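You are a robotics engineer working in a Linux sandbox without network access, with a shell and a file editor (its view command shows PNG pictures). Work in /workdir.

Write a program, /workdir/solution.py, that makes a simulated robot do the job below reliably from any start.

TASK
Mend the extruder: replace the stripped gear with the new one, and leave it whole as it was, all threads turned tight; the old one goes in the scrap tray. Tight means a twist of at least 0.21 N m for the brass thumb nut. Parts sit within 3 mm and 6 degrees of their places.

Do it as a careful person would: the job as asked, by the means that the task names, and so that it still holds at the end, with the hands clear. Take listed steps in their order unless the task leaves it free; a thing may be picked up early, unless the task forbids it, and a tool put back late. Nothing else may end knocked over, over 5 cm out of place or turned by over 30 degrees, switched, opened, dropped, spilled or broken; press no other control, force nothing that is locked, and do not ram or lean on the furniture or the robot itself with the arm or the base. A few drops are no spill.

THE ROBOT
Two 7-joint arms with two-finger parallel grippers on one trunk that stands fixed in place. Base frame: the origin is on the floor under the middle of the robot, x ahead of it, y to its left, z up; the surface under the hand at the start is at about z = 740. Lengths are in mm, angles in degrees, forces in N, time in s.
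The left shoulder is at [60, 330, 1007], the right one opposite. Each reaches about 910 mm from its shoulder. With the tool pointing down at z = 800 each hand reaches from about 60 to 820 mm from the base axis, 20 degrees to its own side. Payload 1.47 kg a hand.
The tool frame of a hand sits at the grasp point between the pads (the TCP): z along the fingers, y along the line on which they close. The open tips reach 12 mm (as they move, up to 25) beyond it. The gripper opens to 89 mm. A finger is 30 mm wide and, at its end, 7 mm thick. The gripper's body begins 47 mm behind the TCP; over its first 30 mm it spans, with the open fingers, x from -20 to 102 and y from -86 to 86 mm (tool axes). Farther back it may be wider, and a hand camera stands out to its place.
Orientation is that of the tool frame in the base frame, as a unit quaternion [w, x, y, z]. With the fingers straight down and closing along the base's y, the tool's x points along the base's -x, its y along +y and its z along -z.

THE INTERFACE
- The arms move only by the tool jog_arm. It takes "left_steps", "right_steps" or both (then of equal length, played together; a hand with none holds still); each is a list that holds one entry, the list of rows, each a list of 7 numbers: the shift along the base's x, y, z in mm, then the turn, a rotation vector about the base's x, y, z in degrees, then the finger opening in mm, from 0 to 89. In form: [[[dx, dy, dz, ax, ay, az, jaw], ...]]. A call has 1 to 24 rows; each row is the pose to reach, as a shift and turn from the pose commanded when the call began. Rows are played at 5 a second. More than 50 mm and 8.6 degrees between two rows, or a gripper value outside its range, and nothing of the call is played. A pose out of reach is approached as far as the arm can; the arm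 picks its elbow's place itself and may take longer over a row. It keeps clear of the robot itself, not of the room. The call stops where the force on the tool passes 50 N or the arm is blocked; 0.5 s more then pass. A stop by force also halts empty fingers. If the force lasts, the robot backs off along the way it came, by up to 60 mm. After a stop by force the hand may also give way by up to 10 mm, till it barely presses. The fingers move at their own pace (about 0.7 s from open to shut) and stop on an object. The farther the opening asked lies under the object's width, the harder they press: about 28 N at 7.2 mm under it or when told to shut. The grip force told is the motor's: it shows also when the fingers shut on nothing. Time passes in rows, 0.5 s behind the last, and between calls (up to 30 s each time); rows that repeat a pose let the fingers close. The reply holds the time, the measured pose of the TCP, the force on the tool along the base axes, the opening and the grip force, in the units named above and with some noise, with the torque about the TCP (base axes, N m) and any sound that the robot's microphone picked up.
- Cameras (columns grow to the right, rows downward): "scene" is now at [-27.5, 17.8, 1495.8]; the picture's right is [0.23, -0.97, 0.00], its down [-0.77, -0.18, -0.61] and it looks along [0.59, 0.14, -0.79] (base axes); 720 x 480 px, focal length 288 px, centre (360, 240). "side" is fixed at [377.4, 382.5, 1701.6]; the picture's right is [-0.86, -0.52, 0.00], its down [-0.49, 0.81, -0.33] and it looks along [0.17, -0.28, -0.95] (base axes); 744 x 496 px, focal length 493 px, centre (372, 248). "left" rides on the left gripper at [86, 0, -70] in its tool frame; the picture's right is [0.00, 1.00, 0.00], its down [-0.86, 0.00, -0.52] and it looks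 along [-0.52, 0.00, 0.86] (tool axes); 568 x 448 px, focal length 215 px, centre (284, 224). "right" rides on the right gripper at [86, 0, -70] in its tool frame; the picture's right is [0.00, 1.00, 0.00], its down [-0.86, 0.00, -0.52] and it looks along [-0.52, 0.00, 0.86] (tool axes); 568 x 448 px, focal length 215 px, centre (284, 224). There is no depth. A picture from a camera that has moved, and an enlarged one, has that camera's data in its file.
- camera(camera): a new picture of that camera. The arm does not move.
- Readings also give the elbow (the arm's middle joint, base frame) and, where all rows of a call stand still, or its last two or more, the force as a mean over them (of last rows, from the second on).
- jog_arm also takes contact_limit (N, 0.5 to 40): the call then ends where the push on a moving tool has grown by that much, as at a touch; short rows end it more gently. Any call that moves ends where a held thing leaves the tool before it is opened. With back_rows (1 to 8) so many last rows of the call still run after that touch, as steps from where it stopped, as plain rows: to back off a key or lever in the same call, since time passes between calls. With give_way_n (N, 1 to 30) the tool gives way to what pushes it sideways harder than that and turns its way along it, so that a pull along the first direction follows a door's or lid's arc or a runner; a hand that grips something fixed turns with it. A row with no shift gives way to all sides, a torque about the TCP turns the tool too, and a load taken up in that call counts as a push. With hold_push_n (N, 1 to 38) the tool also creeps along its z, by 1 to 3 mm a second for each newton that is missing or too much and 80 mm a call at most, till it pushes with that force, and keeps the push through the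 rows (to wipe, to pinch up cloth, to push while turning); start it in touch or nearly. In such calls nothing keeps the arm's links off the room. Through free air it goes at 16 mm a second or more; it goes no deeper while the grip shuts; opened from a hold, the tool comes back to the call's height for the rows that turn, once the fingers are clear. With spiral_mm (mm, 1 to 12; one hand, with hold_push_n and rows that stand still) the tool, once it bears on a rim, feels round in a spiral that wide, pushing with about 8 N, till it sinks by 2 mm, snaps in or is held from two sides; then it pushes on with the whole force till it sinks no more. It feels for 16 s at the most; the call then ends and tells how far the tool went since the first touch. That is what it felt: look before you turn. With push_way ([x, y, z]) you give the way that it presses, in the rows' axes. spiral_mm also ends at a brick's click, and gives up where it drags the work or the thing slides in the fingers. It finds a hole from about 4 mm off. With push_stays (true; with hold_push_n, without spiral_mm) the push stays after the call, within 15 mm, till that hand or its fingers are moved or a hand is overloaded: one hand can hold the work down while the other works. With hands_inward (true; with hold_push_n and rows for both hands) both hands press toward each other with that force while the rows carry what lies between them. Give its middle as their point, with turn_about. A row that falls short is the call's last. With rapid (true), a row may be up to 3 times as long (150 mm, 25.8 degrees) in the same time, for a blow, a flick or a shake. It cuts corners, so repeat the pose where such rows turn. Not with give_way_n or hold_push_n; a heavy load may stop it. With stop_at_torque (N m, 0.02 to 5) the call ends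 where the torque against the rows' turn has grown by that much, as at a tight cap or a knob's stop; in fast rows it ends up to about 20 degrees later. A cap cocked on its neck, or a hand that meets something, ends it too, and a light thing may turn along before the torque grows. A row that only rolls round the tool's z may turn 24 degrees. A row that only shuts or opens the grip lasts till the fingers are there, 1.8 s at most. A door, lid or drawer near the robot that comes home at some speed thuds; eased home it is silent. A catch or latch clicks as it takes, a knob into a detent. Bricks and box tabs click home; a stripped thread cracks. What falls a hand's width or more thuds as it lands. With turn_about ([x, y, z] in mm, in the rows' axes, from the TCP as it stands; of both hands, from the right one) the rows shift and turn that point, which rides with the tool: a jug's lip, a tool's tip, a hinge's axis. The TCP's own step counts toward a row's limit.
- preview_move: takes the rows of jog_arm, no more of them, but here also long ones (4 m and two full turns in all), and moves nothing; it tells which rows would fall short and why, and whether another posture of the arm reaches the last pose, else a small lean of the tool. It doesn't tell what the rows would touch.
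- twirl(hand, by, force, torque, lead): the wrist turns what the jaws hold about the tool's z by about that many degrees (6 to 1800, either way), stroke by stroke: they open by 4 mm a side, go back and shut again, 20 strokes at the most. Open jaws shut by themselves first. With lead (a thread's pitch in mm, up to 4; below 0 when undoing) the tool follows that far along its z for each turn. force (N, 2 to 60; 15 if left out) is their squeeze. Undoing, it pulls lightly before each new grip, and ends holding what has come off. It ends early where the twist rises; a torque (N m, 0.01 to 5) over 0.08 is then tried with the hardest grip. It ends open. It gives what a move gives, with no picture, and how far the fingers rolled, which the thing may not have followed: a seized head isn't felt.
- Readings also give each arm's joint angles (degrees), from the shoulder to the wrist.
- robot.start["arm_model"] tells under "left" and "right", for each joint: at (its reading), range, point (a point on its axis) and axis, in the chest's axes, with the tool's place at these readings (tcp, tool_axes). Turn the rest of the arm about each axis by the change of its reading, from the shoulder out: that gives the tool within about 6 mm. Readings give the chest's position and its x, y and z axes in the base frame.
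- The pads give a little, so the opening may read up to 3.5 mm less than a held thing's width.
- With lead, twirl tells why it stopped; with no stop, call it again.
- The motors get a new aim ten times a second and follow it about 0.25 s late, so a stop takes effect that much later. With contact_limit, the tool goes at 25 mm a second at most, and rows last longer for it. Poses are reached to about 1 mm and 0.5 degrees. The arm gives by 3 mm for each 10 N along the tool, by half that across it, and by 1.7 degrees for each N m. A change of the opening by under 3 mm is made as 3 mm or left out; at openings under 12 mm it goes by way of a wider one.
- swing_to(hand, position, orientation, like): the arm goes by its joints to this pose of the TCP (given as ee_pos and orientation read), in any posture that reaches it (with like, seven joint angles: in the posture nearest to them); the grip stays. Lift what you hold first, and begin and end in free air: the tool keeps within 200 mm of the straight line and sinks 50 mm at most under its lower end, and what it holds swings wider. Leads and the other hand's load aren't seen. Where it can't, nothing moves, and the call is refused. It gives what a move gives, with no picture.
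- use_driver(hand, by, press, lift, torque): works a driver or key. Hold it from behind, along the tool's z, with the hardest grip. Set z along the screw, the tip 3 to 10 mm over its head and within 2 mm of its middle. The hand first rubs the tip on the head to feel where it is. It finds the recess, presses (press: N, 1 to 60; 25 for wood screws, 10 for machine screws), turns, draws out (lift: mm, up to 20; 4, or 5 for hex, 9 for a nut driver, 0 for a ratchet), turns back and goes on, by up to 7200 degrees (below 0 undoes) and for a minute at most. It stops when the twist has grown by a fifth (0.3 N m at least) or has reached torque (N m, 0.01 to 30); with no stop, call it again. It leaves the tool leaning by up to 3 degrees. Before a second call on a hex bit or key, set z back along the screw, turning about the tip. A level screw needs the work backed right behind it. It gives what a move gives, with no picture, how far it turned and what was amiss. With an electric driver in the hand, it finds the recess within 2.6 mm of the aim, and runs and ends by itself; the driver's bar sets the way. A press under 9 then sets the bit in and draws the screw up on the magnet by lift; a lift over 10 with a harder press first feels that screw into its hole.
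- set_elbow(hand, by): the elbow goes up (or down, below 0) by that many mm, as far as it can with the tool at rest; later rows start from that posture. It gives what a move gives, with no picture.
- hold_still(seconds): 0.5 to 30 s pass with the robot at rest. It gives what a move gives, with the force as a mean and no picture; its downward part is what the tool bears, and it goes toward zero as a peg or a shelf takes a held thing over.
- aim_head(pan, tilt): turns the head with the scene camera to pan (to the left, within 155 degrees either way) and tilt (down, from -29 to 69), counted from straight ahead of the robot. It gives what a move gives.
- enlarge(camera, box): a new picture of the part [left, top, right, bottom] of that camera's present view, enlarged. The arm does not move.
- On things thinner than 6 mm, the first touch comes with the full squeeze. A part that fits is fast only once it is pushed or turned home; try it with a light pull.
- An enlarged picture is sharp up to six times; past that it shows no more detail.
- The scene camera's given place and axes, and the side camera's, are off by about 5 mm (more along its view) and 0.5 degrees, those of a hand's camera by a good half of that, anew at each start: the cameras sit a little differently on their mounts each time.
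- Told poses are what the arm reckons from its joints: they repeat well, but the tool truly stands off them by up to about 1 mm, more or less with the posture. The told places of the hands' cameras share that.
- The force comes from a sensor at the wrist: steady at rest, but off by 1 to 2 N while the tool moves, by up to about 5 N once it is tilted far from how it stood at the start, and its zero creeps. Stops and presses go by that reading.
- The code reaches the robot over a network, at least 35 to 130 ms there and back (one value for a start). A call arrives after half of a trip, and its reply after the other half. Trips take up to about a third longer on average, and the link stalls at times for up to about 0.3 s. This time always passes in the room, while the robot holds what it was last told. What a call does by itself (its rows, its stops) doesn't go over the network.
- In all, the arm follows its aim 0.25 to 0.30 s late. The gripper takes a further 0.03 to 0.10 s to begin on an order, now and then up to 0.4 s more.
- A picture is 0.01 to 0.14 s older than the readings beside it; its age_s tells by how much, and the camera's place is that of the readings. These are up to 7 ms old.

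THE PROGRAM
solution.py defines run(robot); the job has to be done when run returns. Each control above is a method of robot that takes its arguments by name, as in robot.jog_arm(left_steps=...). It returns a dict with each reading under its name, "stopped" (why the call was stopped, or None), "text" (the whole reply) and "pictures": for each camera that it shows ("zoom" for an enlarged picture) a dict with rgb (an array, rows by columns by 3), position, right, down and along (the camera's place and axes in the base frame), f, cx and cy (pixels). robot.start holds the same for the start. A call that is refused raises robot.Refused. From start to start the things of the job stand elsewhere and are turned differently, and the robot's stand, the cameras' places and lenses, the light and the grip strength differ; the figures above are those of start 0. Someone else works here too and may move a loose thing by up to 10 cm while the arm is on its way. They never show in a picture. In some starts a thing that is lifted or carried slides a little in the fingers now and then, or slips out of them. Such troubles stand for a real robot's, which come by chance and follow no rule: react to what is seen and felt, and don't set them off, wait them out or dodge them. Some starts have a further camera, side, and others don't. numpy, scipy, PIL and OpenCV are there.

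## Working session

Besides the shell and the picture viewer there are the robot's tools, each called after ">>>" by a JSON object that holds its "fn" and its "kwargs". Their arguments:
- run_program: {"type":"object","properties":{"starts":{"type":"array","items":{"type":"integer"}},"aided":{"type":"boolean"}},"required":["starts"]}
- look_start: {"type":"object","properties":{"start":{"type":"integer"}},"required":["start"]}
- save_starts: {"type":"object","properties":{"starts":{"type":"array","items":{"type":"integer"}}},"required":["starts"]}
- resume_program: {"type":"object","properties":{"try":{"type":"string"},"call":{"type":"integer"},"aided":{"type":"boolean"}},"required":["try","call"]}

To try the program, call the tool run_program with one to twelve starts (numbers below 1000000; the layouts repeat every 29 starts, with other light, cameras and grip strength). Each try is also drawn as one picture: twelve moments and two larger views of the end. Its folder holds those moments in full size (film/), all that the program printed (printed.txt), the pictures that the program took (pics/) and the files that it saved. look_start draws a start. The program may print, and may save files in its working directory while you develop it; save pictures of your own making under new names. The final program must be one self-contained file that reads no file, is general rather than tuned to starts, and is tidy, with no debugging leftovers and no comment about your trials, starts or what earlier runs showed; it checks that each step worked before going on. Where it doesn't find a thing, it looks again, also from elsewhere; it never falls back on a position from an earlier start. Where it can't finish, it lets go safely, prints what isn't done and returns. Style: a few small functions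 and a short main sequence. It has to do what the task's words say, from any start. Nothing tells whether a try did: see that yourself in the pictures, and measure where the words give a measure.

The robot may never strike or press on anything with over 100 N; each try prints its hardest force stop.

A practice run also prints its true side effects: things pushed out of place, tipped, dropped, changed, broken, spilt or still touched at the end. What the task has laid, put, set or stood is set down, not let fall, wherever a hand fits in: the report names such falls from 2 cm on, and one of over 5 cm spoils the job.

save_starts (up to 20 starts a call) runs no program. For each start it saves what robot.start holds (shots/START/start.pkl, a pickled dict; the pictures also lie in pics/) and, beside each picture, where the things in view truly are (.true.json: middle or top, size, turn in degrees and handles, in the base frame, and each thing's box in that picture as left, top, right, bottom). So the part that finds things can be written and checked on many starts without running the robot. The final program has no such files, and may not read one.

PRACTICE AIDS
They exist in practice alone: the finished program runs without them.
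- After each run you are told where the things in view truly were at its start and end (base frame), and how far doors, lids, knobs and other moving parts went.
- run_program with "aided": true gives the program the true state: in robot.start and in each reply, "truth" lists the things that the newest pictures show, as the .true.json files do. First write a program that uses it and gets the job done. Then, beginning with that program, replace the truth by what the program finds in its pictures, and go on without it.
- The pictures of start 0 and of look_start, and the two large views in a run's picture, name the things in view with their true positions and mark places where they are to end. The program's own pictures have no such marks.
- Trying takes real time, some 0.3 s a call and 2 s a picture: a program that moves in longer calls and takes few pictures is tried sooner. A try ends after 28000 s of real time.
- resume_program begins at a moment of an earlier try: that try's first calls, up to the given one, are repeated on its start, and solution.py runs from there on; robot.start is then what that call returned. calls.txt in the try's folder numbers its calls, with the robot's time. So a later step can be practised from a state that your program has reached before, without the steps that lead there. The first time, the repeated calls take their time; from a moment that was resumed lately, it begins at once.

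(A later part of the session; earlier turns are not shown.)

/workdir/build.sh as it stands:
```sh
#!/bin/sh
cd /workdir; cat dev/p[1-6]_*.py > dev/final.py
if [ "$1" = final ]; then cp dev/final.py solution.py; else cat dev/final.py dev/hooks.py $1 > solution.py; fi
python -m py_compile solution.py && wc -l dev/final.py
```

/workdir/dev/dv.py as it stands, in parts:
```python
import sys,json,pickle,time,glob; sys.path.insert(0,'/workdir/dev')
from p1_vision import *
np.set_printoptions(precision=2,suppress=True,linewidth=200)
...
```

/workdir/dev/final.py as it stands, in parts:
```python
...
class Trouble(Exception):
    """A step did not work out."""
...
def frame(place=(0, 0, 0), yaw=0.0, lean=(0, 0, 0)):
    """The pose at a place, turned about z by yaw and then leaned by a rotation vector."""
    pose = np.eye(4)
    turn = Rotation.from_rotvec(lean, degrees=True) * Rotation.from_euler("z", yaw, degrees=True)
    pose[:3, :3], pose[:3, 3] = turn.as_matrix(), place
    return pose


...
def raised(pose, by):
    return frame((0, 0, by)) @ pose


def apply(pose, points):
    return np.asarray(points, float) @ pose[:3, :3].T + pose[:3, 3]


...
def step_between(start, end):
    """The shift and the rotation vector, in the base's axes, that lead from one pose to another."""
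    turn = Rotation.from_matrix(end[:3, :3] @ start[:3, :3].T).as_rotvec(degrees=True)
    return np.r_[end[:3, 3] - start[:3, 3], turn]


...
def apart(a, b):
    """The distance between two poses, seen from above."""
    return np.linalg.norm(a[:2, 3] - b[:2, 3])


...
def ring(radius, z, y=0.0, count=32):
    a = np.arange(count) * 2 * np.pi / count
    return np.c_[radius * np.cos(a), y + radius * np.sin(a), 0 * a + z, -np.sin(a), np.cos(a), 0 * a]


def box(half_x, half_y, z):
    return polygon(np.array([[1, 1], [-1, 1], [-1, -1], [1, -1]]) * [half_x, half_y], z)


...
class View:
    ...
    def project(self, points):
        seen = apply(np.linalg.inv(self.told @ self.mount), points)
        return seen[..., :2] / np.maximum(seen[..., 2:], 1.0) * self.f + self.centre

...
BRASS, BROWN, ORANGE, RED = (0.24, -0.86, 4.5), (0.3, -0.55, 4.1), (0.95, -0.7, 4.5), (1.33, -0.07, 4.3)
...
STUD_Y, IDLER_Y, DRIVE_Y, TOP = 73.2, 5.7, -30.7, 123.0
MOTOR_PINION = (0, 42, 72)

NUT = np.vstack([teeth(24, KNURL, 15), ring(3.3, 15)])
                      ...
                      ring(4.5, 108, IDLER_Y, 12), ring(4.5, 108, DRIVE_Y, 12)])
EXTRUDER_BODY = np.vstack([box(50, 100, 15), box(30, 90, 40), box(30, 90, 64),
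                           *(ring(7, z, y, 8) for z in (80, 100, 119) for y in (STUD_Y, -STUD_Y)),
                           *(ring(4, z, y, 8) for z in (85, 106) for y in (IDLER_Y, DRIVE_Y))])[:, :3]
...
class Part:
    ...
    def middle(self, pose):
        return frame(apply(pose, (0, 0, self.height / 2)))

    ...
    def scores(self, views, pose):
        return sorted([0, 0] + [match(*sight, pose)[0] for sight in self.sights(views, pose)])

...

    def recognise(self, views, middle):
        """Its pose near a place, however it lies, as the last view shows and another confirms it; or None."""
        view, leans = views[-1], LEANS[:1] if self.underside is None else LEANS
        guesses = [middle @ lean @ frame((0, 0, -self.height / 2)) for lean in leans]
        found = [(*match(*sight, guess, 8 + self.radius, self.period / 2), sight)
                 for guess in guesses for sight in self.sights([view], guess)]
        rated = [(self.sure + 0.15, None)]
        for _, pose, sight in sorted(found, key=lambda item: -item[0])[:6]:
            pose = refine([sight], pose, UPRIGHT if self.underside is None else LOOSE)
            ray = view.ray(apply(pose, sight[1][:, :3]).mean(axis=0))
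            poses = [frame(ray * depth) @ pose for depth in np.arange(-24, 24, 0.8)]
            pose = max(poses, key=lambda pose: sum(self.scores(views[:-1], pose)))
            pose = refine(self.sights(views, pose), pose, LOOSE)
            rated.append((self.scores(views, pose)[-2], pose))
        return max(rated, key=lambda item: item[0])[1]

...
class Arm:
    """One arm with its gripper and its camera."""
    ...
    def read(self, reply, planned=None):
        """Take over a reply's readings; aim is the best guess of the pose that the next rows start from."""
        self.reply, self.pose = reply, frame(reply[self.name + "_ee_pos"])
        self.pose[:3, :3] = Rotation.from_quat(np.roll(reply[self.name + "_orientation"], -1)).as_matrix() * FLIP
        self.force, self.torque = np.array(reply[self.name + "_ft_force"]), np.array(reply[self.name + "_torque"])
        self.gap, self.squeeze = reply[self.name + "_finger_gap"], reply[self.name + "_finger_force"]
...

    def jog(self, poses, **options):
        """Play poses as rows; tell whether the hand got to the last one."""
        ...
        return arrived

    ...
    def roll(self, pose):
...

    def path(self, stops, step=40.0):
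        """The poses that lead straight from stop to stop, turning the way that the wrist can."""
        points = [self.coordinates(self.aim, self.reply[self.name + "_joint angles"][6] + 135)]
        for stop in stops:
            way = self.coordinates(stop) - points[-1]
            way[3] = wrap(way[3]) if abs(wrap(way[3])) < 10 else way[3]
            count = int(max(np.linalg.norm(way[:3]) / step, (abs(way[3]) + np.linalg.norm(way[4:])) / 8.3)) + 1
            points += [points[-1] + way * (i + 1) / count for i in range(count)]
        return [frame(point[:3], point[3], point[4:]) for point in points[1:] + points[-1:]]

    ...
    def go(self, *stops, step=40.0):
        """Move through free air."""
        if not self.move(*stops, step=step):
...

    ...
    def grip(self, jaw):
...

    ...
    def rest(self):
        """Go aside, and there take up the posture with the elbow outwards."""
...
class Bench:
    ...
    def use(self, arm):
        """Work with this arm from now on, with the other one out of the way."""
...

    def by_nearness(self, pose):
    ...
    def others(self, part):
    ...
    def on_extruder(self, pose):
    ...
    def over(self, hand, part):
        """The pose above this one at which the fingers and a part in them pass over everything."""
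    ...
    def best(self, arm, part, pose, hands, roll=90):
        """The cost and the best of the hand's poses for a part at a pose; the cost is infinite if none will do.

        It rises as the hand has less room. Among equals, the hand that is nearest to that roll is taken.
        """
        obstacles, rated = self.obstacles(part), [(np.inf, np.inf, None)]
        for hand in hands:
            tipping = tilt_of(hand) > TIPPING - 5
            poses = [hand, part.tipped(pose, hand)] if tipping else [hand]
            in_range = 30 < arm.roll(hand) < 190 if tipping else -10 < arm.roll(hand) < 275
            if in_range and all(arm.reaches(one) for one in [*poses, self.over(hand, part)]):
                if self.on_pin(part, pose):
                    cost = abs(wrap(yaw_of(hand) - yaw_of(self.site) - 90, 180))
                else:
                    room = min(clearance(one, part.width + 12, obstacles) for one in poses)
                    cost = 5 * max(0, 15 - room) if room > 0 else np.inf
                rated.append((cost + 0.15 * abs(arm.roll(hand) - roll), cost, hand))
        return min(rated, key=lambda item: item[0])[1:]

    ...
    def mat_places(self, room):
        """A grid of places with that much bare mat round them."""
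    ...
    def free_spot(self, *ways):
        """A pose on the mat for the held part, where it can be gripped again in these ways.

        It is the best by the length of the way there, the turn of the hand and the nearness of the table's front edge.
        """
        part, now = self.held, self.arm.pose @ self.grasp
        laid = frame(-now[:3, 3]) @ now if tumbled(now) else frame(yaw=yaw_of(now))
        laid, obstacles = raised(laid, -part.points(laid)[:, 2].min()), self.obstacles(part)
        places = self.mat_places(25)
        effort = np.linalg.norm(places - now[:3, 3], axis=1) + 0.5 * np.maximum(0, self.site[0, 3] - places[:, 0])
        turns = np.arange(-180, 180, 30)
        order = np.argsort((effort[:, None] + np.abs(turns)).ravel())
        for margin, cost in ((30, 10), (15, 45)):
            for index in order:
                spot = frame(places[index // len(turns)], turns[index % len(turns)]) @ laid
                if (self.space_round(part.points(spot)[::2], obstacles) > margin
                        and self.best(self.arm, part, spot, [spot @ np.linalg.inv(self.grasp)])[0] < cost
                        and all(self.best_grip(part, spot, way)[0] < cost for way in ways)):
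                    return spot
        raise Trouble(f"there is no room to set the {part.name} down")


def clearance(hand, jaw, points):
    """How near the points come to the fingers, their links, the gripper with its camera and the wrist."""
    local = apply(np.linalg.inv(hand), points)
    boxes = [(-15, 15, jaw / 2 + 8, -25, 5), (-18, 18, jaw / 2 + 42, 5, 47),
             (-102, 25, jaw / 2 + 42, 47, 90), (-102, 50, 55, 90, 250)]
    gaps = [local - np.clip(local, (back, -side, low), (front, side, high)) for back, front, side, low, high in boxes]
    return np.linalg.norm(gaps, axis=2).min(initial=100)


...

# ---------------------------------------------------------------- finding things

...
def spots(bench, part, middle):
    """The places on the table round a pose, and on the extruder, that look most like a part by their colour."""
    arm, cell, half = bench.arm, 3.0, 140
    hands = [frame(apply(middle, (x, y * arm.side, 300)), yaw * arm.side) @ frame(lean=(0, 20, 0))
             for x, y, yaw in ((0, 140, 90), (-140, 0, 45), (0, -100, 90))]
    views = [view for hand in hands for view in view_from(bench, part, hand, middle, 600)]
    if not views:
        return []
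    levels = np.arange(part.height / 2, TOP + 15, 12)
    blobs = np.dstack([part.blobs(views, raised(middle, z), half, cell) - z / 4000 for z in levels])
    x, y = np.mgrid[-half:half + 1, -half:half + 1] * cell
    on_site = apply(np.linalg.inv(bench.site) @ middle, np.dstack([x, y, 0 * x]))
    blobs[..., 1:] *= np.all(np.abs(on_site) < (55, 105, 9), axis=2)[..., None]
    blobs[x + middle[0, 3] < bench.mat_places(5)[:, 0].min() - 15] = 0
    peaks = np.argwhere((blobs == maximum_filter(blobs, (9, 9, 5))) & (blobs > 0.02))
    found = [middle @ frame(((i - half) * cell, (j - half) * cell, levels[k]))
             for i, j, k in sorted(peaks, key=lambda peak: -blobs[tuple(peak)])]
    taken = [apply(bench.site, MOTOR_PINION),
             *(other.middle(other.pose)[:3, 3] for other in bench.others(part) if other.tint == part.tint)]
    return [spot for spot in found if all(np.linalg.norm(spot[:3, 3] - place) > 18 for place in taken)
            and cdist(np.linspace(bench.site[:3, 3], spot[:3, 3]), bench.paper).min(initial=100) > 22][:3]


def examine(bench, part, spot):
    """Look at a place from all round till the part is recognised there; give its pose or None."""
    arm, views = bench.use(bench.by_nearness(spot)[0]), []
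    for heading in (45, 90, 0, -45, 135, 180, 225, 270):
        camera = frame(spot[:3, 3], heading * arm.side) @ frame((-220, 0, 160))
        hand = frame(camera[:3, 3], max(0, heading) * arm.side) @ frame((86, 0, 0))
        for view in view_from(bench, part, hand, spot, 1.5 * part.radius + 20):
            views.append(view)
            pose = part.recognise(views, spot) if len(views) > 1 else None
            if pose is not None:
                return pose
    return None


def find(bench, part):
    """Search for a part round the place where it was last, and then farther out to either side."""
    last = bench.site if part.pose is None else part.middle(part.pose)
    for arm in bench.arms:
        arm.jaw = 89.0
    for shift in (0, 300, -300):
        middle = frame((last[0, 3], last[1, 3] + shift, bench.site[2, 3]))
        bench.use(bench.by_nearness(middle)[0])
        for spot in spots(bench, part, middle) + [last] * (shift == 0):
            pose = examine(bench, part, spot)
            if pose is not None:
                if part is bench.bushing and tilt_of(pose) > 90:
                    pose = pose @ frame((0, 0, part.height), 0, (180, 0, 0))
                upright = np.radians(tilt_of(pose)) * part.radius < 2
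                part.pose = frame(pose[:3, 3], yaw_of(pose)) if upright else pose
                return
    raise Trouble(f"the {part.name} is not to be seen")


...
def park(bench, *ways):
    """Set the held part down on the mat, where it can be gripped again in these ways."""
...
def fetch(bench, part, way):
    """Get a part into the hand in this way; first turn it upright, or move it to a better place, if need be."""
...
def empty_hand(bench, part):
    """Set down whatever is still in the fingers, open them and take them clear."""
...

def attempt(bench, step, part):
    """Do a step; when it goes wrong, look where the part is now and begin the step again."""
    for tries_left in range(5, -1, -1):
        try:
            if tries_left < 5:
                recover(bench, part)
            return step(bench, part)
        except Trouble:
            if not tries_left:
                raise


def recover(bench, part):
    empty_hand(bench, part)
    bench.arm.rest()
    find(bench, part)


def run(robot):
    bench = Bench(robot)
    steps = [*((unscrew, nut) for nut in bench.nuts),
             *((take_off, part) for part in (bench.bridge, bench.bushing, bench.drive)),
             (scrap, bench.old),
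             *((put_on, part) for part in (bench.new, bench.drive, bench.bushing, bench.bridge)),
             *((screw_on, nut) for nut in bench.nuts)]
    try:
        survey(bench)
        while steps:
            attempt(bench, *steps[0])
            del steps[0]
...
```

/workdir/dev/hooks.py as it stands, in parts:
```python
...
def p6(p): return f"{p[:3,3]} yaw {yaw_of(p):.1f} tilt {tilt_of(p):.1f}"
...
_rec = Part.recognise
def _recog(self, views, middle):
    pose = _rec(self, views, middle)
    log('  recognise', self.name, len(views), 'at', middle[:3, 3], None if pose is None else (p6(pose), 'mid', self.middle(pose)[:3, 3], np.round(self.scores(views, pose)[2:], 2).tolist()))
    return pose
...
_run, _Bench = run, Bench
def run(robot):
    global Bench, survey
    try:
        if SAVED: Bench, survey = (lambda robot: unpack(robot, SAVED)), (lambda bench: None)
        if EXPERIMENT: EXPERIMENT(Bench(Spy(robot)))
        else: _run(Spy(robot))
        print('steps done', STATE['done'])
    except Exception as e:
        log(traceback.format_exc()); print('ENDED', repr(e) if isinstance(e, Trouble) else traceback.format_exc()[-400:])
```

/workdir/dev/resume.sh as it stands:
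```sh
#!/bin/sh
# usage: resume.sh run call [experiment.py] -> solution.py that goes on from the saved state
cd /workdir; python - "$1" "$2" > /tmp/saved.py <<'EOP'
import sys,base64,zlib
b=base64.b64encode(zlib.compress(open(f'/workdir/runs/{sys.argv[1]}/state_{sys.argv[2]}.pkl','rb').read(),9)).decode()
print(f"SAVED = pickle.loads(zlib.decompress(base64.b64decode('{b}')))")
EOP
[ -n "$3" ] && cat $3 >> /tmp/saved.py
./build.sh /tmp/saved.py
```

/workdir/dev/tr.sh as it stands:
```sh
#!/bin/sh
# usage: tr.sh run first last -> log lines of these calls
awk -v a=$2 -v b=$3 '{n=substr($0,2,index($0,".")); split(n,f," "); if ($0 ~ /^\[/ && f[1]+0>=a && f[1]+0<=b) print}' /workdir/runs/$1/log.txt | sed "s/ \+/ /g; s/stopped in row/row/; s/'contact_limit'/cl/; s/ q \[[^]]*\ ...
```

View /workdir/mine/z1.png

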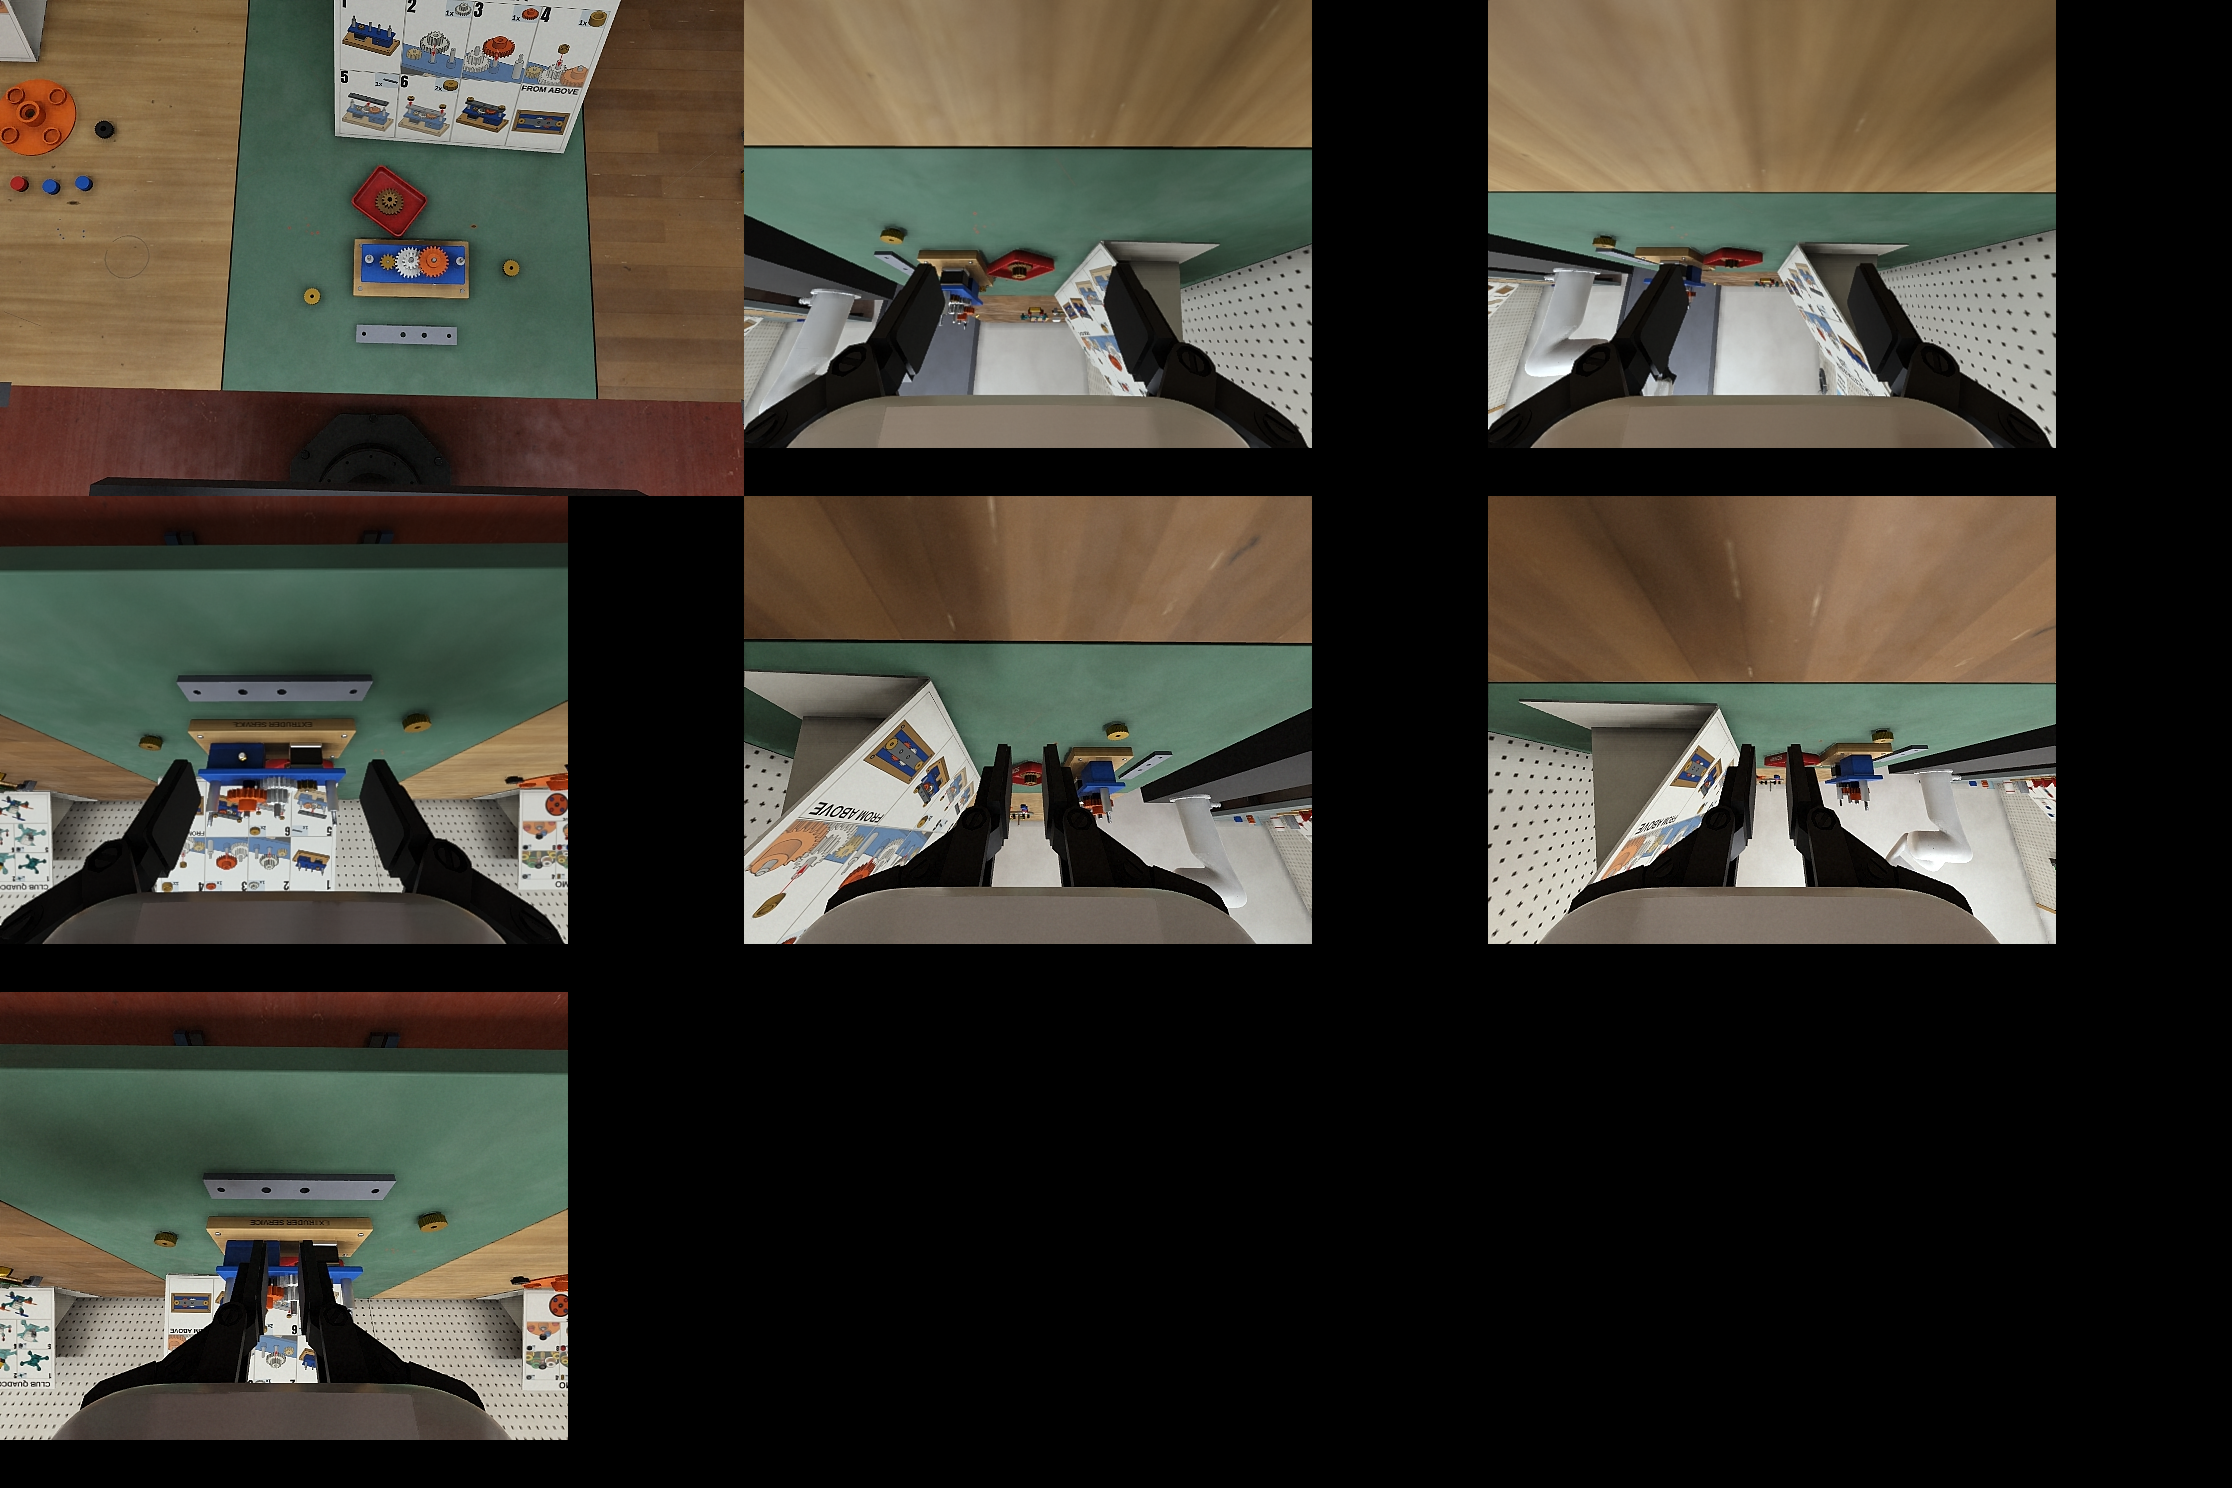

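```bash
cd /workdir && dev/tr.sh 025_start2 292 299 200; echo; dev/tr.sh 025_start3 402 408 200; echo; dev/tr.sh 025_start0 112 120 200; grep -h "left the tool" runs/*/log.txt | sed 's/ \+/ /g; s/ F \[.*gap/ gap/; s/ q \[[^]]*\]//' | cut -c1-200
```

```text
[292 960.3] right {cl: 5} [513.5 136.9 768.1] F [0.2 0. 0.1] gap 26.8 0.1
[293 961.5] right [513.5 136.9 768.2] F [0. 0. 0.1] gap 14.8 22.7
[293 961.5] slide_on bushing
[294 963.7] right [513.7 137.2 869.9] F [ 0. 0.3 -0.1] gap 14.8 22.5
[295 967.8] right [533.9 -55.1 884.2] F [-0.1 0.2 0.1] gap 25.9 0.1 ['heard: thud']
[296 968.8] right [533.7 -55.6 895.1] F [0.2 0.1 0.2] gap 6.0 0.0
[297 969.8] right [533.7 -55.5 894.9] F [0. 0. 0.] gap 6.0 0.1
[297 969.8] TROUBLE slide_on DROP bushing at [ -2. 20. 127.]
[297 969.8] recover bushing
[298 971.0] right [533.7 -55.5 894.9] F [0. 0.1 0.2] gap 17.6 0.0
[299 972.1] right [533.7 -55.5 894.9] F [0.1 0. 0. ] gap 17.6 0.0

[402 1279.1] left {cl: 5} [ 512.7 -105.5 766.7] F [-0.1 -0.2 0.2] gap 26.8 0.1
[403 1280.4] left [ 512.7 -105.5 766.8] F [-0.1 -0.6 0. ] gap 14.8 23.0
[403 1280.4] slide_on bushing
[404 1285.5] left [584. 45.8 895. ] F [-0.2 -0.2 -0.1] gap 25.5 0.0 ['heard: thud']
[405 1286.8] left [583.9 45.5 894.9] F [-0.4 -0.5 0. ] gap 5.5 0.0
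[406 1287.8] left [583.9 45.5 894.9] F [-0.2 -0.8 0.1] gap 5.5 0.0
[406 1287.8] TROUBLE slide_on DROP bushing at [-11. -20. 128.]
[406 1287.8] recover bushing
[407 1289.1] left [583.9 45.5 894.9] F [-0.1 -0.6 0.1] gap 17.5 0.1
[408 1290.2] left [583.9 45.5 894.9] F [ 0.1 -0.4 0. ] gap 17.5 0.1

[112 531.0] left [533.2 17.4 883.7] F [ 0.3 -0.4 0.2] gap 42.1 0.1
[113 562.0] twirl left {'by': -1800, 'force': 30, 'lead': -1.0} [532.8 17.1 889.5] F [ 0.6 -0.1 -0.5] gap 28.1 27.9 ['fingers rolled: -360.0', 'strokes: 3', 'stopped: it has come off its thread and is
[113 562.0] park left/0
[113 562.0] set_down
[114 565.3] left [ 493.1 -115.9 873.7] F [ 0.3 -0.5 0.1] gap 38.9 0.0 ['heard: thud']
[115 566.3] left [ 493.3 -115.7 899.2] F [ 0.5 -0.2 -0.3] gap 18.9 0.1 ['heard: thud, thud, thud']
[116 567.3] left [ 493.1 -115.5 898.6] F [ 0.2 -0.3 -0.4] gap 18.9 0.0
[116 567.3] TROUBLE set_down DROP second thumb nut at [ -40. -205. 127.]
[116 567.3] recover second thumb nut
[117 568.4] left [ 493.1 -115.5 898.6] F [ 0.3 -0.3 -0.5] gap 30.8 0.1
[118 569.4] left [ 493.1 -115.5 898.6] F [ 0.4 -0.4 -0.2] gap 30.8 0.1
[119 574.8] left [ 330.6 480.2 1059.5] F [ 0.5 -0.7 -0.3] gap 30.8 0.1
[120 580.0] swing_to left [ 330.2 480.1 1060.4] F [ 0.5 -0.6 -0.3] gap 30.8 0.1
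[120 580.0] find second thumb nut
[280 816.0] jog_arm left {} [494.8 95.1 897.9] gap 18.8 0.1 q7 151.1 ['heard: thud', 'stopped in row 4 (left hand): the held thing left the tool; the commanded pose is now the measured one']
[111 523.8] jog_arm right {} [ 553. -115.1 894.7] gap 20.9 0.1 q7 -60.6 ['heard: thud', 'stopped in row 5 (right hand): the held thing left the tool; the commanded pose is now the measured one']
[197 749.3] jog_arm left {} [377.3 255.1 907. ] gap 16.0 0.0 ['heard: thud', 'stopped in row 4 (left hand): the held thing left the tool; the commanded pose is now the measured one']
[ 69 305.0] jog_arm left {} [532.3 106. 898. ] gap 19.4 0.1 ['heard: thud', 'stopped in row 20 (left hand): the held thing left the tool; the commanded pose is now the measured one']
[134 562.0] jog_arm left {} [498.7 -39.4 895.4] gap 5.2 0.0 ['heard: thud', 'stopped in row 2 (left hand): the held thing left the tool; the commanded pose is now the measured one']
[136 567.9] jog_arm right {} [512.2 130.1 796.5] gap 5.2 0.0 ['stopped in row 4 (right hand): the held thing left the tool; the commanded pose is now the measured one']
[ 96 509.3] jog_arm left {} [534.3 19.7 898.3] gap 0.0 14.7 ['heard: thud', 'stopped in row 20 (left hand): the held thing left the tool; the commanded pose is now the measured one']
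[296 954.0] jog_arm left {} [680.5 90.2 895.3] gap 20.8 0.0 ['heard: thud', 'stopped in row 9 (left hand): the held thing left the tool; the commanded pose is now the measured one']
```

```bash
cd /workdir && cat > /tmp/ed.py <<'E'
p1,p2,p3,p4,p5=[f'/workdir/dev/{x}.py' for x in('p1_vision','p2_parts','p3_arm','p4_bench','p5_hands')]
def sub(f,a,b):
    s=open(f).read(); assert s.count(a)==1,(f,s.count(a),a); open(f,'w').write(s.replace(a,b))
def between(f,a,b,new):
    s=open(f).read(); i=s.index(a); j=s.index(b,i) if b else len(s); open(f,'w').write(s[:i]+new+s[j:])
E
cp /tmp/ed.py dev/ed.py; cat > /tmp/x.py <<'E'
from ed import *
sub(p2,'''EXTRUDER_BODY = np.vstack([box(50, 100, 15), box(30, 90, 40), box(30, 90, 64),
''','''EXTRUDER_BODY = np.vstack([box(50, 100, 15), box(30, 90, 40), box(30, 90, 64), box(10, 70, 64), ring(13, 77, 42, 8),
''')
sub(p2,'''    def recognise(self, views, middle):
        """Its pose near a place, however it lies, as the last view shows and another confirms it; or None."""''',
'''    def recognise(self, views, middle, floor):
        """Its pose near a place and over a floor, as the last view shows and another confirms it; or None."""''')
sub(p2,'''            rated.append((self.scores(views, pose)[-2], pose))
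''','''            if self.points(pose)[:, 2].min() > floor - 4:
                rated.append((self.scores(views, pose)[-2], pose))
''')
between(p4,'def clearance(','# ---------------------------------------------------------------- finding','''def clearance(hand, jaw, points, load=((0, 0, 0),)):
    """How near the points come to a load, the fingers, their links, the gripper with its camera and the wrist."""
    local = apply(np.linalg.inv(hand), points)
    boxes = [(-15, 15, jaw / 2 + 8, -25, 5), (-18, 18, jaw / 2 + 42, 5, 47),
             (-102, 25, jaw / 2 + 42, 47, 90), (-102, 50, 55, 90, 250)]
    corners = [((back, -side, low), (front, side, high)) for back, front, side, low, high in boxes]
    corners.append((np.min(load, axis=0), np.max(load, axis=0)))
    return np.linalg.norm([local - np.clip(local, *pair) for pair in corners], axis=2).min(initial=100)


def skim(bench, line):
    """The hand's poses along a line, each sunk as low as the held part and the hand may safely go."""
    part = bench.held
    obstacles, load, heights = bench.obstacles(part), part.points(bench.grasp), []
    for hand in line:
        hand = bench.over(hand, part)
        while (apply(hand, load)[:, 2].min() > bench.site[2, 3] + 35
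               and clearance(raised(hand, -4), bench.arm.gap, obstacles, load) > 7):
            hand = raised(hand, -4)
        heights.append(hand[2, 3])
    return [raised(hand, z - hand[2, 3]) for hand, z in zip(line, maximum_filter(heights, 3))]


def travel(bench, part, goal):
    """Take the hand to a pose, over everything and clear of the leaflet; with a part in it, slowly and low."""
    arm = bench.arm
    start, end = bench.over(arm.aim, part), bench.over(goal, part)
    routes = [(start, frame((-back, 0, 0)) @ start, frame((-back, 0, 0)) @ end, end) for back in (0, 80, 160)]
    route = max(routes, key=lambda stops: min(5, *(clearance(one, arm.jaw, bench.paper) for one in arm.path(stops))))
    if bench.held:
        route = skim(bench, arm.path(route, 6))
    arm.go(*route, goal, step=14 if bench.held else 40)


''')
sub(p3,'''            count = int(max(np.linalg.norm(way[:3]) / step, (abs(way[3]) + np.linalg.norm(way[4:])) / 8.3)) + 1
            points += [points[-1] + way * (i + 1) / count for i in range(count)]
''','''            count = int(max(np.linalg.norm(way[:3]) / step, (abs(way[3]) + np.linalg.norm(way[4:])) / 8.3) + 0.999)
            points += [points[-1] + way * (i + 1) / count for i in range(count)]
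''')
sub(p4,'''        It is the best by the length of the way there, the turn of the hand and the nearness of the table's front edge.
''','''        The way there should be short, above all over the extruder, with little turn and away from the table's edge.
''')
sub(p4,'''        effort = np.linalg.norm(places - now[:3, 3], axis=1) + 0.5 * np.maximum(0, self.site[0, 3] - places[:, 0])
''','''        lines = apply(np.linalg.inv(self.site), np.linspace(now[:3, 3], places, 40))
        share = np.all(np.abs(lines[..., :2]) < (60, 110), axis=2).mean(axis=0)
        effort = np.linalg.norm(places - now[:3, 3], axis=1) * (1 + 4 * share) + 0.3 * (self.site[0, 3] - places[:, 0]).clip(0)
''')
sub(p4,'''            pose = part.recognise(views, spot) if len(views) > 1 else None
''','''            pose = part.recognise(views, spot, floor) if len(views) > 1 else None
''')
sub(p4,'''    arm, views = bench.use(bench.by_nearness(spot)[0]), []
''','''    arm, views = bench.use(bench.by_nearness(spot)[0]), []
    floor = bench.site[2, 3] + 64 * np.all(np.abs(apply(np.linalg.inv(bench.site), spot[:3, 3])[:2]) < (25, 85))
''')
between(p4,'''    if not views:
        return []
''','def examine','''    if not views:
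        return []
    known = [apply(bench.site, MOTOR_PINION), *(other.points(other.pose) for other in bench.others(part)
                                                if other.tint in (BRASS, BROWN))]
    for view in views:
        for points in known:
            cv2.fillConvexPoly(view.rgb, cv2.convexHull(view.project(points).round().astype(np.int32)), (0, 0, 0))
    levels = np.arange(part.height / 2, TOP + 15, 12)
    blobs = np.dstack([part.blobs(views, raised(middle, z), half, cell) - z / 4000 for z in levels])
    x, y = np.mgrid[-half:half + 1, -half:half + 1] * cell
    on_site = np.abs(apply(np.linalg.inv(bench.site) @ middle, np.dstack([x, y, 0 * x]))[..., :2])
    blobs[..., 0] *= np.any(on_site > (50, 100), axis=2) & (x + middle[0, 3] > bench.mat_places(5)[:, 0].min() - 15)
    blobs[..., 1:] *= np.all(on_site < (55, 105), axis=2)[..., None]
    peaks = np.argwhere((blobs == maximum_filter(blobs, (9, 9, 5))) & (blobs > 0.02))
    found = [middle @ frame(((i - half) * cell, (j - half) * cell, levels[k]))
             for i, j, k in sorted(peaks, key=lambda peak: -blobs[tuple(peak)])]
    return [spot for spot in found
            if cdist(np.linspace(bench.site[:3, 3], spot[:3, 3]), bench.paper).min(initial=100) > 22][:3]


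''')
sub(p2,'MOTOR_PINION = (0, 42, 72)\n','')
sub(p2,'EXTRUDER_BODY = np.vstack([box(50, 100, 15), box(30, 90, 40), box(30, 90, 64), box(10, 70, 64), ring(13, 77, 42, 8),\n','MOTOR_PINION = np.vstack([ring(13, z, 42, 12) for z in (66, 77)])\nEXTRUDER_BODY = np.vstack([box(50, 100, 15), box(30, 90, 40), box(30, 90, 64), box(10, 70, 64), MOTOR_PINION,\n')
sub(p4,'apply(bench.site, MOTOR_PINION)','apply(bench.site, MOTOR_PINION[:, :3])')
sub(p4,'for shift in (0, 300, -300):','for shift in (0, 300, -300, 100, -100):')
between(p5,'def attempt(','def run(','''def recover(bench, part):
    with suppress(Trouble):
        empty_hand(bench, part)
    bench.arm.rest()
    find(bench, part)


def attempt(bench, step, part):
    """Do a step; when it goes wrong, look where the part is now and begin the step again."""
    for _ in range(6):
        with suppress(Trouble):
            return step(bench, part)
        recover(bench, part)
    step(bench, part)


''')
sub('/workdir/dev/hooks.py','''def _recog(self, views, middle):
    pose = _rec(self, views, middle)''','''def _recog(self, views, middle, *a):
    pose = _rec(self, views, middle, *a)''')
E
cd /tmp && python x.py && cd /workdir && cat > dev/drops.py <<'E'
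# self-made drops while carrying, to practise the recovery
DROP = dict(p=0.6, rng=None, only=None, left=99, per=1, seed=0, armed=None)
_travel, _go = travel, Arm.go
def travel(bench, part, goal):
    if DROP['rng'] is None: DROP['rng'] = np.random.default_rng(int(abs(bench.site[:3, 3].sum()) * 1000) + STATE['n'] + DROP['seed'])
    key = STATE['done']
    if bench.held and DROP['left'] and DROP.get(key, 0) < DROP['per'] and (not DROP['only'] or any(k in part.name for k in DROP['only'])) and DROP['rng'].random() < DROP['p']:
        DROP[key] = DROP.get(key, 0) + 1; DROP['left'] -= 1; DROP['armed'] = bench
    return _travel(bench, part, goal)
def _dgo(arm, *stops, step=40.0):
    bench, DROP['armed'] = DROP['armed'], None
    if not bench: return _go(arm, *stops, step=step)
    part, path = bench.held, arm.path(stops, step)
    free = [i for i, p in enumerate(path[:-2]) if apart(p, arm.aim) > 6 or (p[2, 3] - arm.aim[2, 3] > 25 and not bench.on_extruder(arm.aim @ bench.grasp))]
    if not free: return _go(arm, *stops, step=step)
    i = int(DROP['rng'].choice(free)); path = path[:i + 2]
    while len(path) > 24: arm.jog(path[:8]); path = path[8:]; i -= 8
    rows = [[*step_between(arm.aim, p).tolist(), float(arm.jaw + 20 * (k >= i - 1))] for k, p in enumerate(path)]
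    arm.read(arm.robot.jog_arm(**{arm.name + '_steps': [rows]})); _go(arm, raised(bench.over(arm.aim, part), 20)); arm.grip(arm.jaw)
    raise Trouble(f"DROP {part.name} at {apply(np.linalg.inv(bench.site), (path[i] @ bench.grasp)[:3, 3]).round()}")
Arm.go = _dgo
E
cat > dev/e11.py <<'E'
def EXPERIMENT(bench):
    empty_hand(bench, bench.bushing); bench.bushing.pose = None
    nut = bench.nuts[0]
    fetch(bench, nut, (nut.arm, 0)); park(bench, (nut.arm, 0)); print('ok', p6(nut.pose))
E
dev/resume.sh 025_start3 406 dev/e11.py
```

```text
1046 dev/final.py
```

>>> {"fn": "resume_program", "kwargs": {"try": "025_start3", "call": 406, "aided": true}}

```text
start 3: the program ran to its end; ended at 1438 s after 75 calls; force stops 0; side effects: none; picture: runs/027_start3/film.png
truly, at the start (base frame, mm): new gear middle [469.0, 119.0, 753.0], turned -159.0 degrees; large drive gear middle [583.0, 9.0, 828.0], turned -90.0 degrees; gear bridge middle [583.0, 40.0, 844.0], turned -90.0 degrees; brass thumb nut middle [583.0, 113.0, 855.0], turned -90.0 degrees; brass thumb nut middle [583.0, -33.0, 855.0], turned -90.0 degrees; stripped gear middle [583.0, 46.0, 818.0], turned -90.0 degrees; scrap tray top [638.0, -185.0, 744.0], turned -90.0 degrees; scrap tray middle [638.0, -185.0, 751.0], turned -90.0 degrees
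truly, at the end (base frame, mm): new gear middle [583.0, 46.0, 818.0], turned -150.0 degrees; large drive gear middle [583.0, 9.0, 828.0], turned -104.0 degrees; gear bridge middle [501.0, 32.0, 744.0], turned -97.0 degrees; brass thumb nut middle [572.0, 271.0, 747.0], turned -33.0 degrees; brass thumb nut middle [567.0, -95.0, 747.0], turned 42.0 degrees; stripped gear middle [638.0, -186.0, 757.0], turned 90.0 degrees; scrap tray top [638.0, -186.0, 744.0], turned -90.0 degrees; extruder leaflet middle [834.0, -23.0, 873.0], turned -83.0 degrees; black thumb nut middle [828.0, 605.0, 747.0], turned -90.0 degrees
ok [572.2 270.7 740.7] yaw -1.6 tilt 0.0
steps done 0
```

```bash
cd /workdir && dev/tr.sh 027_start3 406 500 190 | grep -v "F \[.*gap 88" 
```

```text
[408 1290.3] left [583.9 45.5 895. ] F [-0.1 -0.5 0. ] gap 17.5 0.1
[409 1291.3] left [583.9 45.5 895. ] F [-0.2 -0.6 0.1] gap 17.5 0.0
[409 1291.3] fetch first thumb nut left/0
[409 1291.3] approach first thumb nut left/0
[410 1296.5] left [592.9 208.5 898.2] F [-0.4 -0.2 -0.3] gap 39.5 0.1
[411 1301.9] left {cl: 6} [593.3 208.3 782.6] F [-0.1 -0.7 -0.2] gap 39.5 0.0
[412 1303.0] left {cl: 6} [593.4 208.7 777.8] F [ 0.2 -0.6 -0.1] gap 39.5 0.1
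[413 1305.1] left {cl: 5} [593.6 208.3 767.6] F [-0.7 -0.2 0.2] gap 39.5 0.0
[414 1307.1] left [593.6 208.4 767.6] F [-0.4 -0.3 0.2] gap 27.5 27.5
[414 1307.1] park left/60
[414 1307.1] set_down
[415 1311.6] left [564.4 261.3 795.3] F [-0.3 -0.2 -0.2] gap 27.5 27.8
[416 1313.5] left {cl: 4} [564.3 260.8 772.6] F [-0.5 -0.4 -0.5] gap 27.5 27.6
[417 1315.8] left {cl: 3} [564.8 260.7 767.7] F [-0.2 0.2 -0.1] gap 27.5 27.7 ['row 8 (left hand): CONTACT']
[418 1317.0] left [564.8 260.7 767.7] F [-0.1 -0.3 0.1] gap 39.2 0.1
[419 1318.7] left [564.5 260.6 898.2] F [-0.3 -0.3 -0.5] gap 39.2 0.1
[419 1318.7] find first thumb nut
[419 1318.7] spots first thumb nut
[425 1328.5] spots [[569.0, 262.0, 748.0]]
[429 1333.9] recognise first thumb nut 2 at [569.1 262.2 748.2] ('[557.5 254.9 755. ] yaw 30.1 tilt 90.4', 'mid', array([563.4, 259.6, 754.9]), [0.7200000286102295, 0.7900000214576721])
[429 1333.9] TRUE [([563.0, 260.0, 754.0], 90), ([567.0, -95.0, 747.0], 0)]
[429 1333.9] approach first thumb nut left/0
[430 1339.4] left [565.1 261.3 897.5] F [-0.3 -0.5 -0.1] gap 39.5 0.1
[431 1344.9] left {cl: 6} [565.5 260.9 782.6] F [-0.1 -0.3 0. ] gap 39.5 0.0
[432 1345.9] left {cl: 6} [565.2 261.2 777.4] F [-0.1 0. 0. ] gap 39.5 0.0
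[433 1347.8] left {cl: 5} [565. 260.9 767.7] F [-0.3 0. -0.1] gap 39.5 0.1
[434 1349.9] left [565. 261. 767.8] F [-0.4 -0.1 -0.1] gap 27.2 27.5
[434 1349.9] park left/60
[434 1349.9] set_down
[435 1352.2] left [564.2 261. 795.4] F [-0.5 -0.2 -0.4] gap 27.2 27.4
[436 1354.1] left {cl: 4} [564.4 261. 772.2] F [-0.1 -0.2 -0.4] gap 27.2 27.1
[437 1356.3] left {cl: 3} [564.6 261.2 768. ] F [ 0. -0.5 0. ] gap 27.2 27.3 ['row 8 (left hand): CONTACT']
[438 1357.6] left [564.6 261.2 768. ] F [ 0. -0.5 0.1] gap 39.2 0.0
[439 1359.2] left [564.8 261. 898.1] F [-0.3 -0.2 0. ] gap 39.2 0.0
[439 1359.2] find first thumb nut
[439 1359.2] spots first thumb nut
[445 1367.2] spots [[566.0, 266.0, 748.0]]
[449 1372.4] recognise first thumb nut 2 at [566. 265.8 748.2] ('[555.9 256.3 755.2] yaw 33.7 tilt 90.1', 'mid', array([561.7, 260.9, 755.2]), [0.7400000095367432, 0.7699999809265137])
[449 1372.4] TRUE [([561.0, 262.0, 754.0], 90), ([567.0, -95.0, 747.0], 0)]
[449 1372.4] approach first thumb nut left/60
[450 1378.6] left [575.3 271.7 906.9] F [ 0.4 0.7 -0.1] gap 40.0 0.0
[451 1384.1] left {cl: 6} [575.5 271.8 787.9] F [ 0.8 0.4 -0.1] gap 40.0 0.0
[452 1385.4] left {cl: 6} [575.4 271.9 778. ] F [ 0.7 0.3 -0.2] gap 40.0 0.1
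[453 1387.3] left {cl: 5} [575.4 271.9 768.3] F [ 0.9 0.8 -0.4] gap 40.0 0.1
[454 1389.3] left [575.4 271.9 768.3] F [ 1.1 0.5 -0.4] gap 27.2 27.5
[454 1389.3] tip
[455 1392.6] left [553.4 254.6 792.7] F [-0.8 -0.8 -0.2] gap 27.2 27.7
[456 1397.6] left {cl: 3} [554.1 254.8 769. ] F [-0.4 -0.7 0.4] gap 27.2 27.9 ['row 22 (left hand): CONTACT']
[457 1398.9] left [554.1 254.8 769. ] F [-0.6 -0.5 0.3] gap 39.2 0.0
[458 1400.6] left [553.1 254.3 903.2] F [-0.8 -0.6 -0.1] gap 39.2 0.0
[458 1400.6] find first thumb nut
[458 1400.6] spots first thumb nut
[464 1409.2] spots [[567.0, 263.0, 748.0]]
[468 1414.4] recognise first thumb nut 2 at [567.3 262.8 748.2] ('[565.7 262.9 741.2] yaw -1.4 tilt 0.4', 'mid', array([565.6, 262.9, 748.7]), [0.8999999761581421, 0.9300000071525574])
[468 1414.4] TRUE [([565.0, 264.0, 747.0], 0), ([567.0, -95.0, 747.0], 0)]
[468 1414.4] approach first thumb nut left/0
[469 1418.5] left [565.9 263.4 897.7] F [ 0.1 -0.4 -0.1] gap 39.5 0.0
[470 1418.5] see first thumb nut 0.95 [565.5 262.9 741.2] yaw -1.4 tilt 0.0 moved [-0.1 -0. 0. ] | true [565.0, 264.0] 740.0 yaw -33.0 tilt 0
[471 1424.2] left {cl: 8} [565.7 262.6 787.4] F [-0.2 -0.5 0.1] gap 39.5 0.1
[472 1424.2] see first thumb nut 0.94 [565.1 262.9 741.2] yaw -1.4 tilt 0.0 moved [-0.4 -0. 0. ] | true [565.0, 264.0] 740.0 yaw -33.0 tilt 0
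[473 1425.6] left {cl: 6} [565.5 262.9 780.4] F [-0.3 -0.5 0.1] gap 39.5 0.1
[474 1427.5] left {cl: 5} [565. 262.8 770.9] F [-0.3 -0.3 0.1] gap 39.2 0.1
[475 1428.8] left [565. 262.9 770.8] F [-0.6 -0.3 0.1] gap 28.0 24.1
[475 1428.8] park left/0
[475 1428.8] set_down
[476 1431.2] left [571.3 270.2 798.4] F [-0.4 -0.7 -0.6] gap 28.0 24.1
[477 1433.0] left {cl: 4} [571.1 270.3 775.5] F [-0.2 -0.2 -0.1] gap 28.0 23.5
[478 1435.0] left {cl: 3} [572.1 270.3 770.8] F [ 0.3 -0.2 0.2] gap 28.0 24.2 ['row 7 (left hand): CONTACT']
[479 1436.2] left [572.1 270.2 770.8] F [ 0.1 -0.4 -0.1] gap 40.0 0.1
[480 1437.9] left [571.2 270.1 898.1] F [ 0.1 -0.7 0. ] gap 40.0 0.1
[481 1437.9] see first thumb nut 0.95 [572.2 270.7 740.7] yaw -1.6 tilt 0.0 moved [-0. 0.5 0. ] | true [572.0, 271.0] 740.0 yaw -33.0 tilt 0
```

```bash
cd /workdir && cat > /tmp/x.py <<'E'
from ed import *
sub(p4,'''                    cost = 5 * max(0, 15 - room) if room > 0 else np.inf
''','''                    awkward = max(0, abs(arm.roll(hand) - 110) - 50) * tipping
                    cost = 5 * max(0, 15 - room) + awkward if room > 0 else np.inf
''')
E
cd /tmp && python x.py && cd /workdir && sed -i 's/DROP = dict(p=0.6/DROP = dict(p=0.7/' dev/drops.py && ./build.sh dev/drops.py
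```

```text
1047 dev/final.py
```

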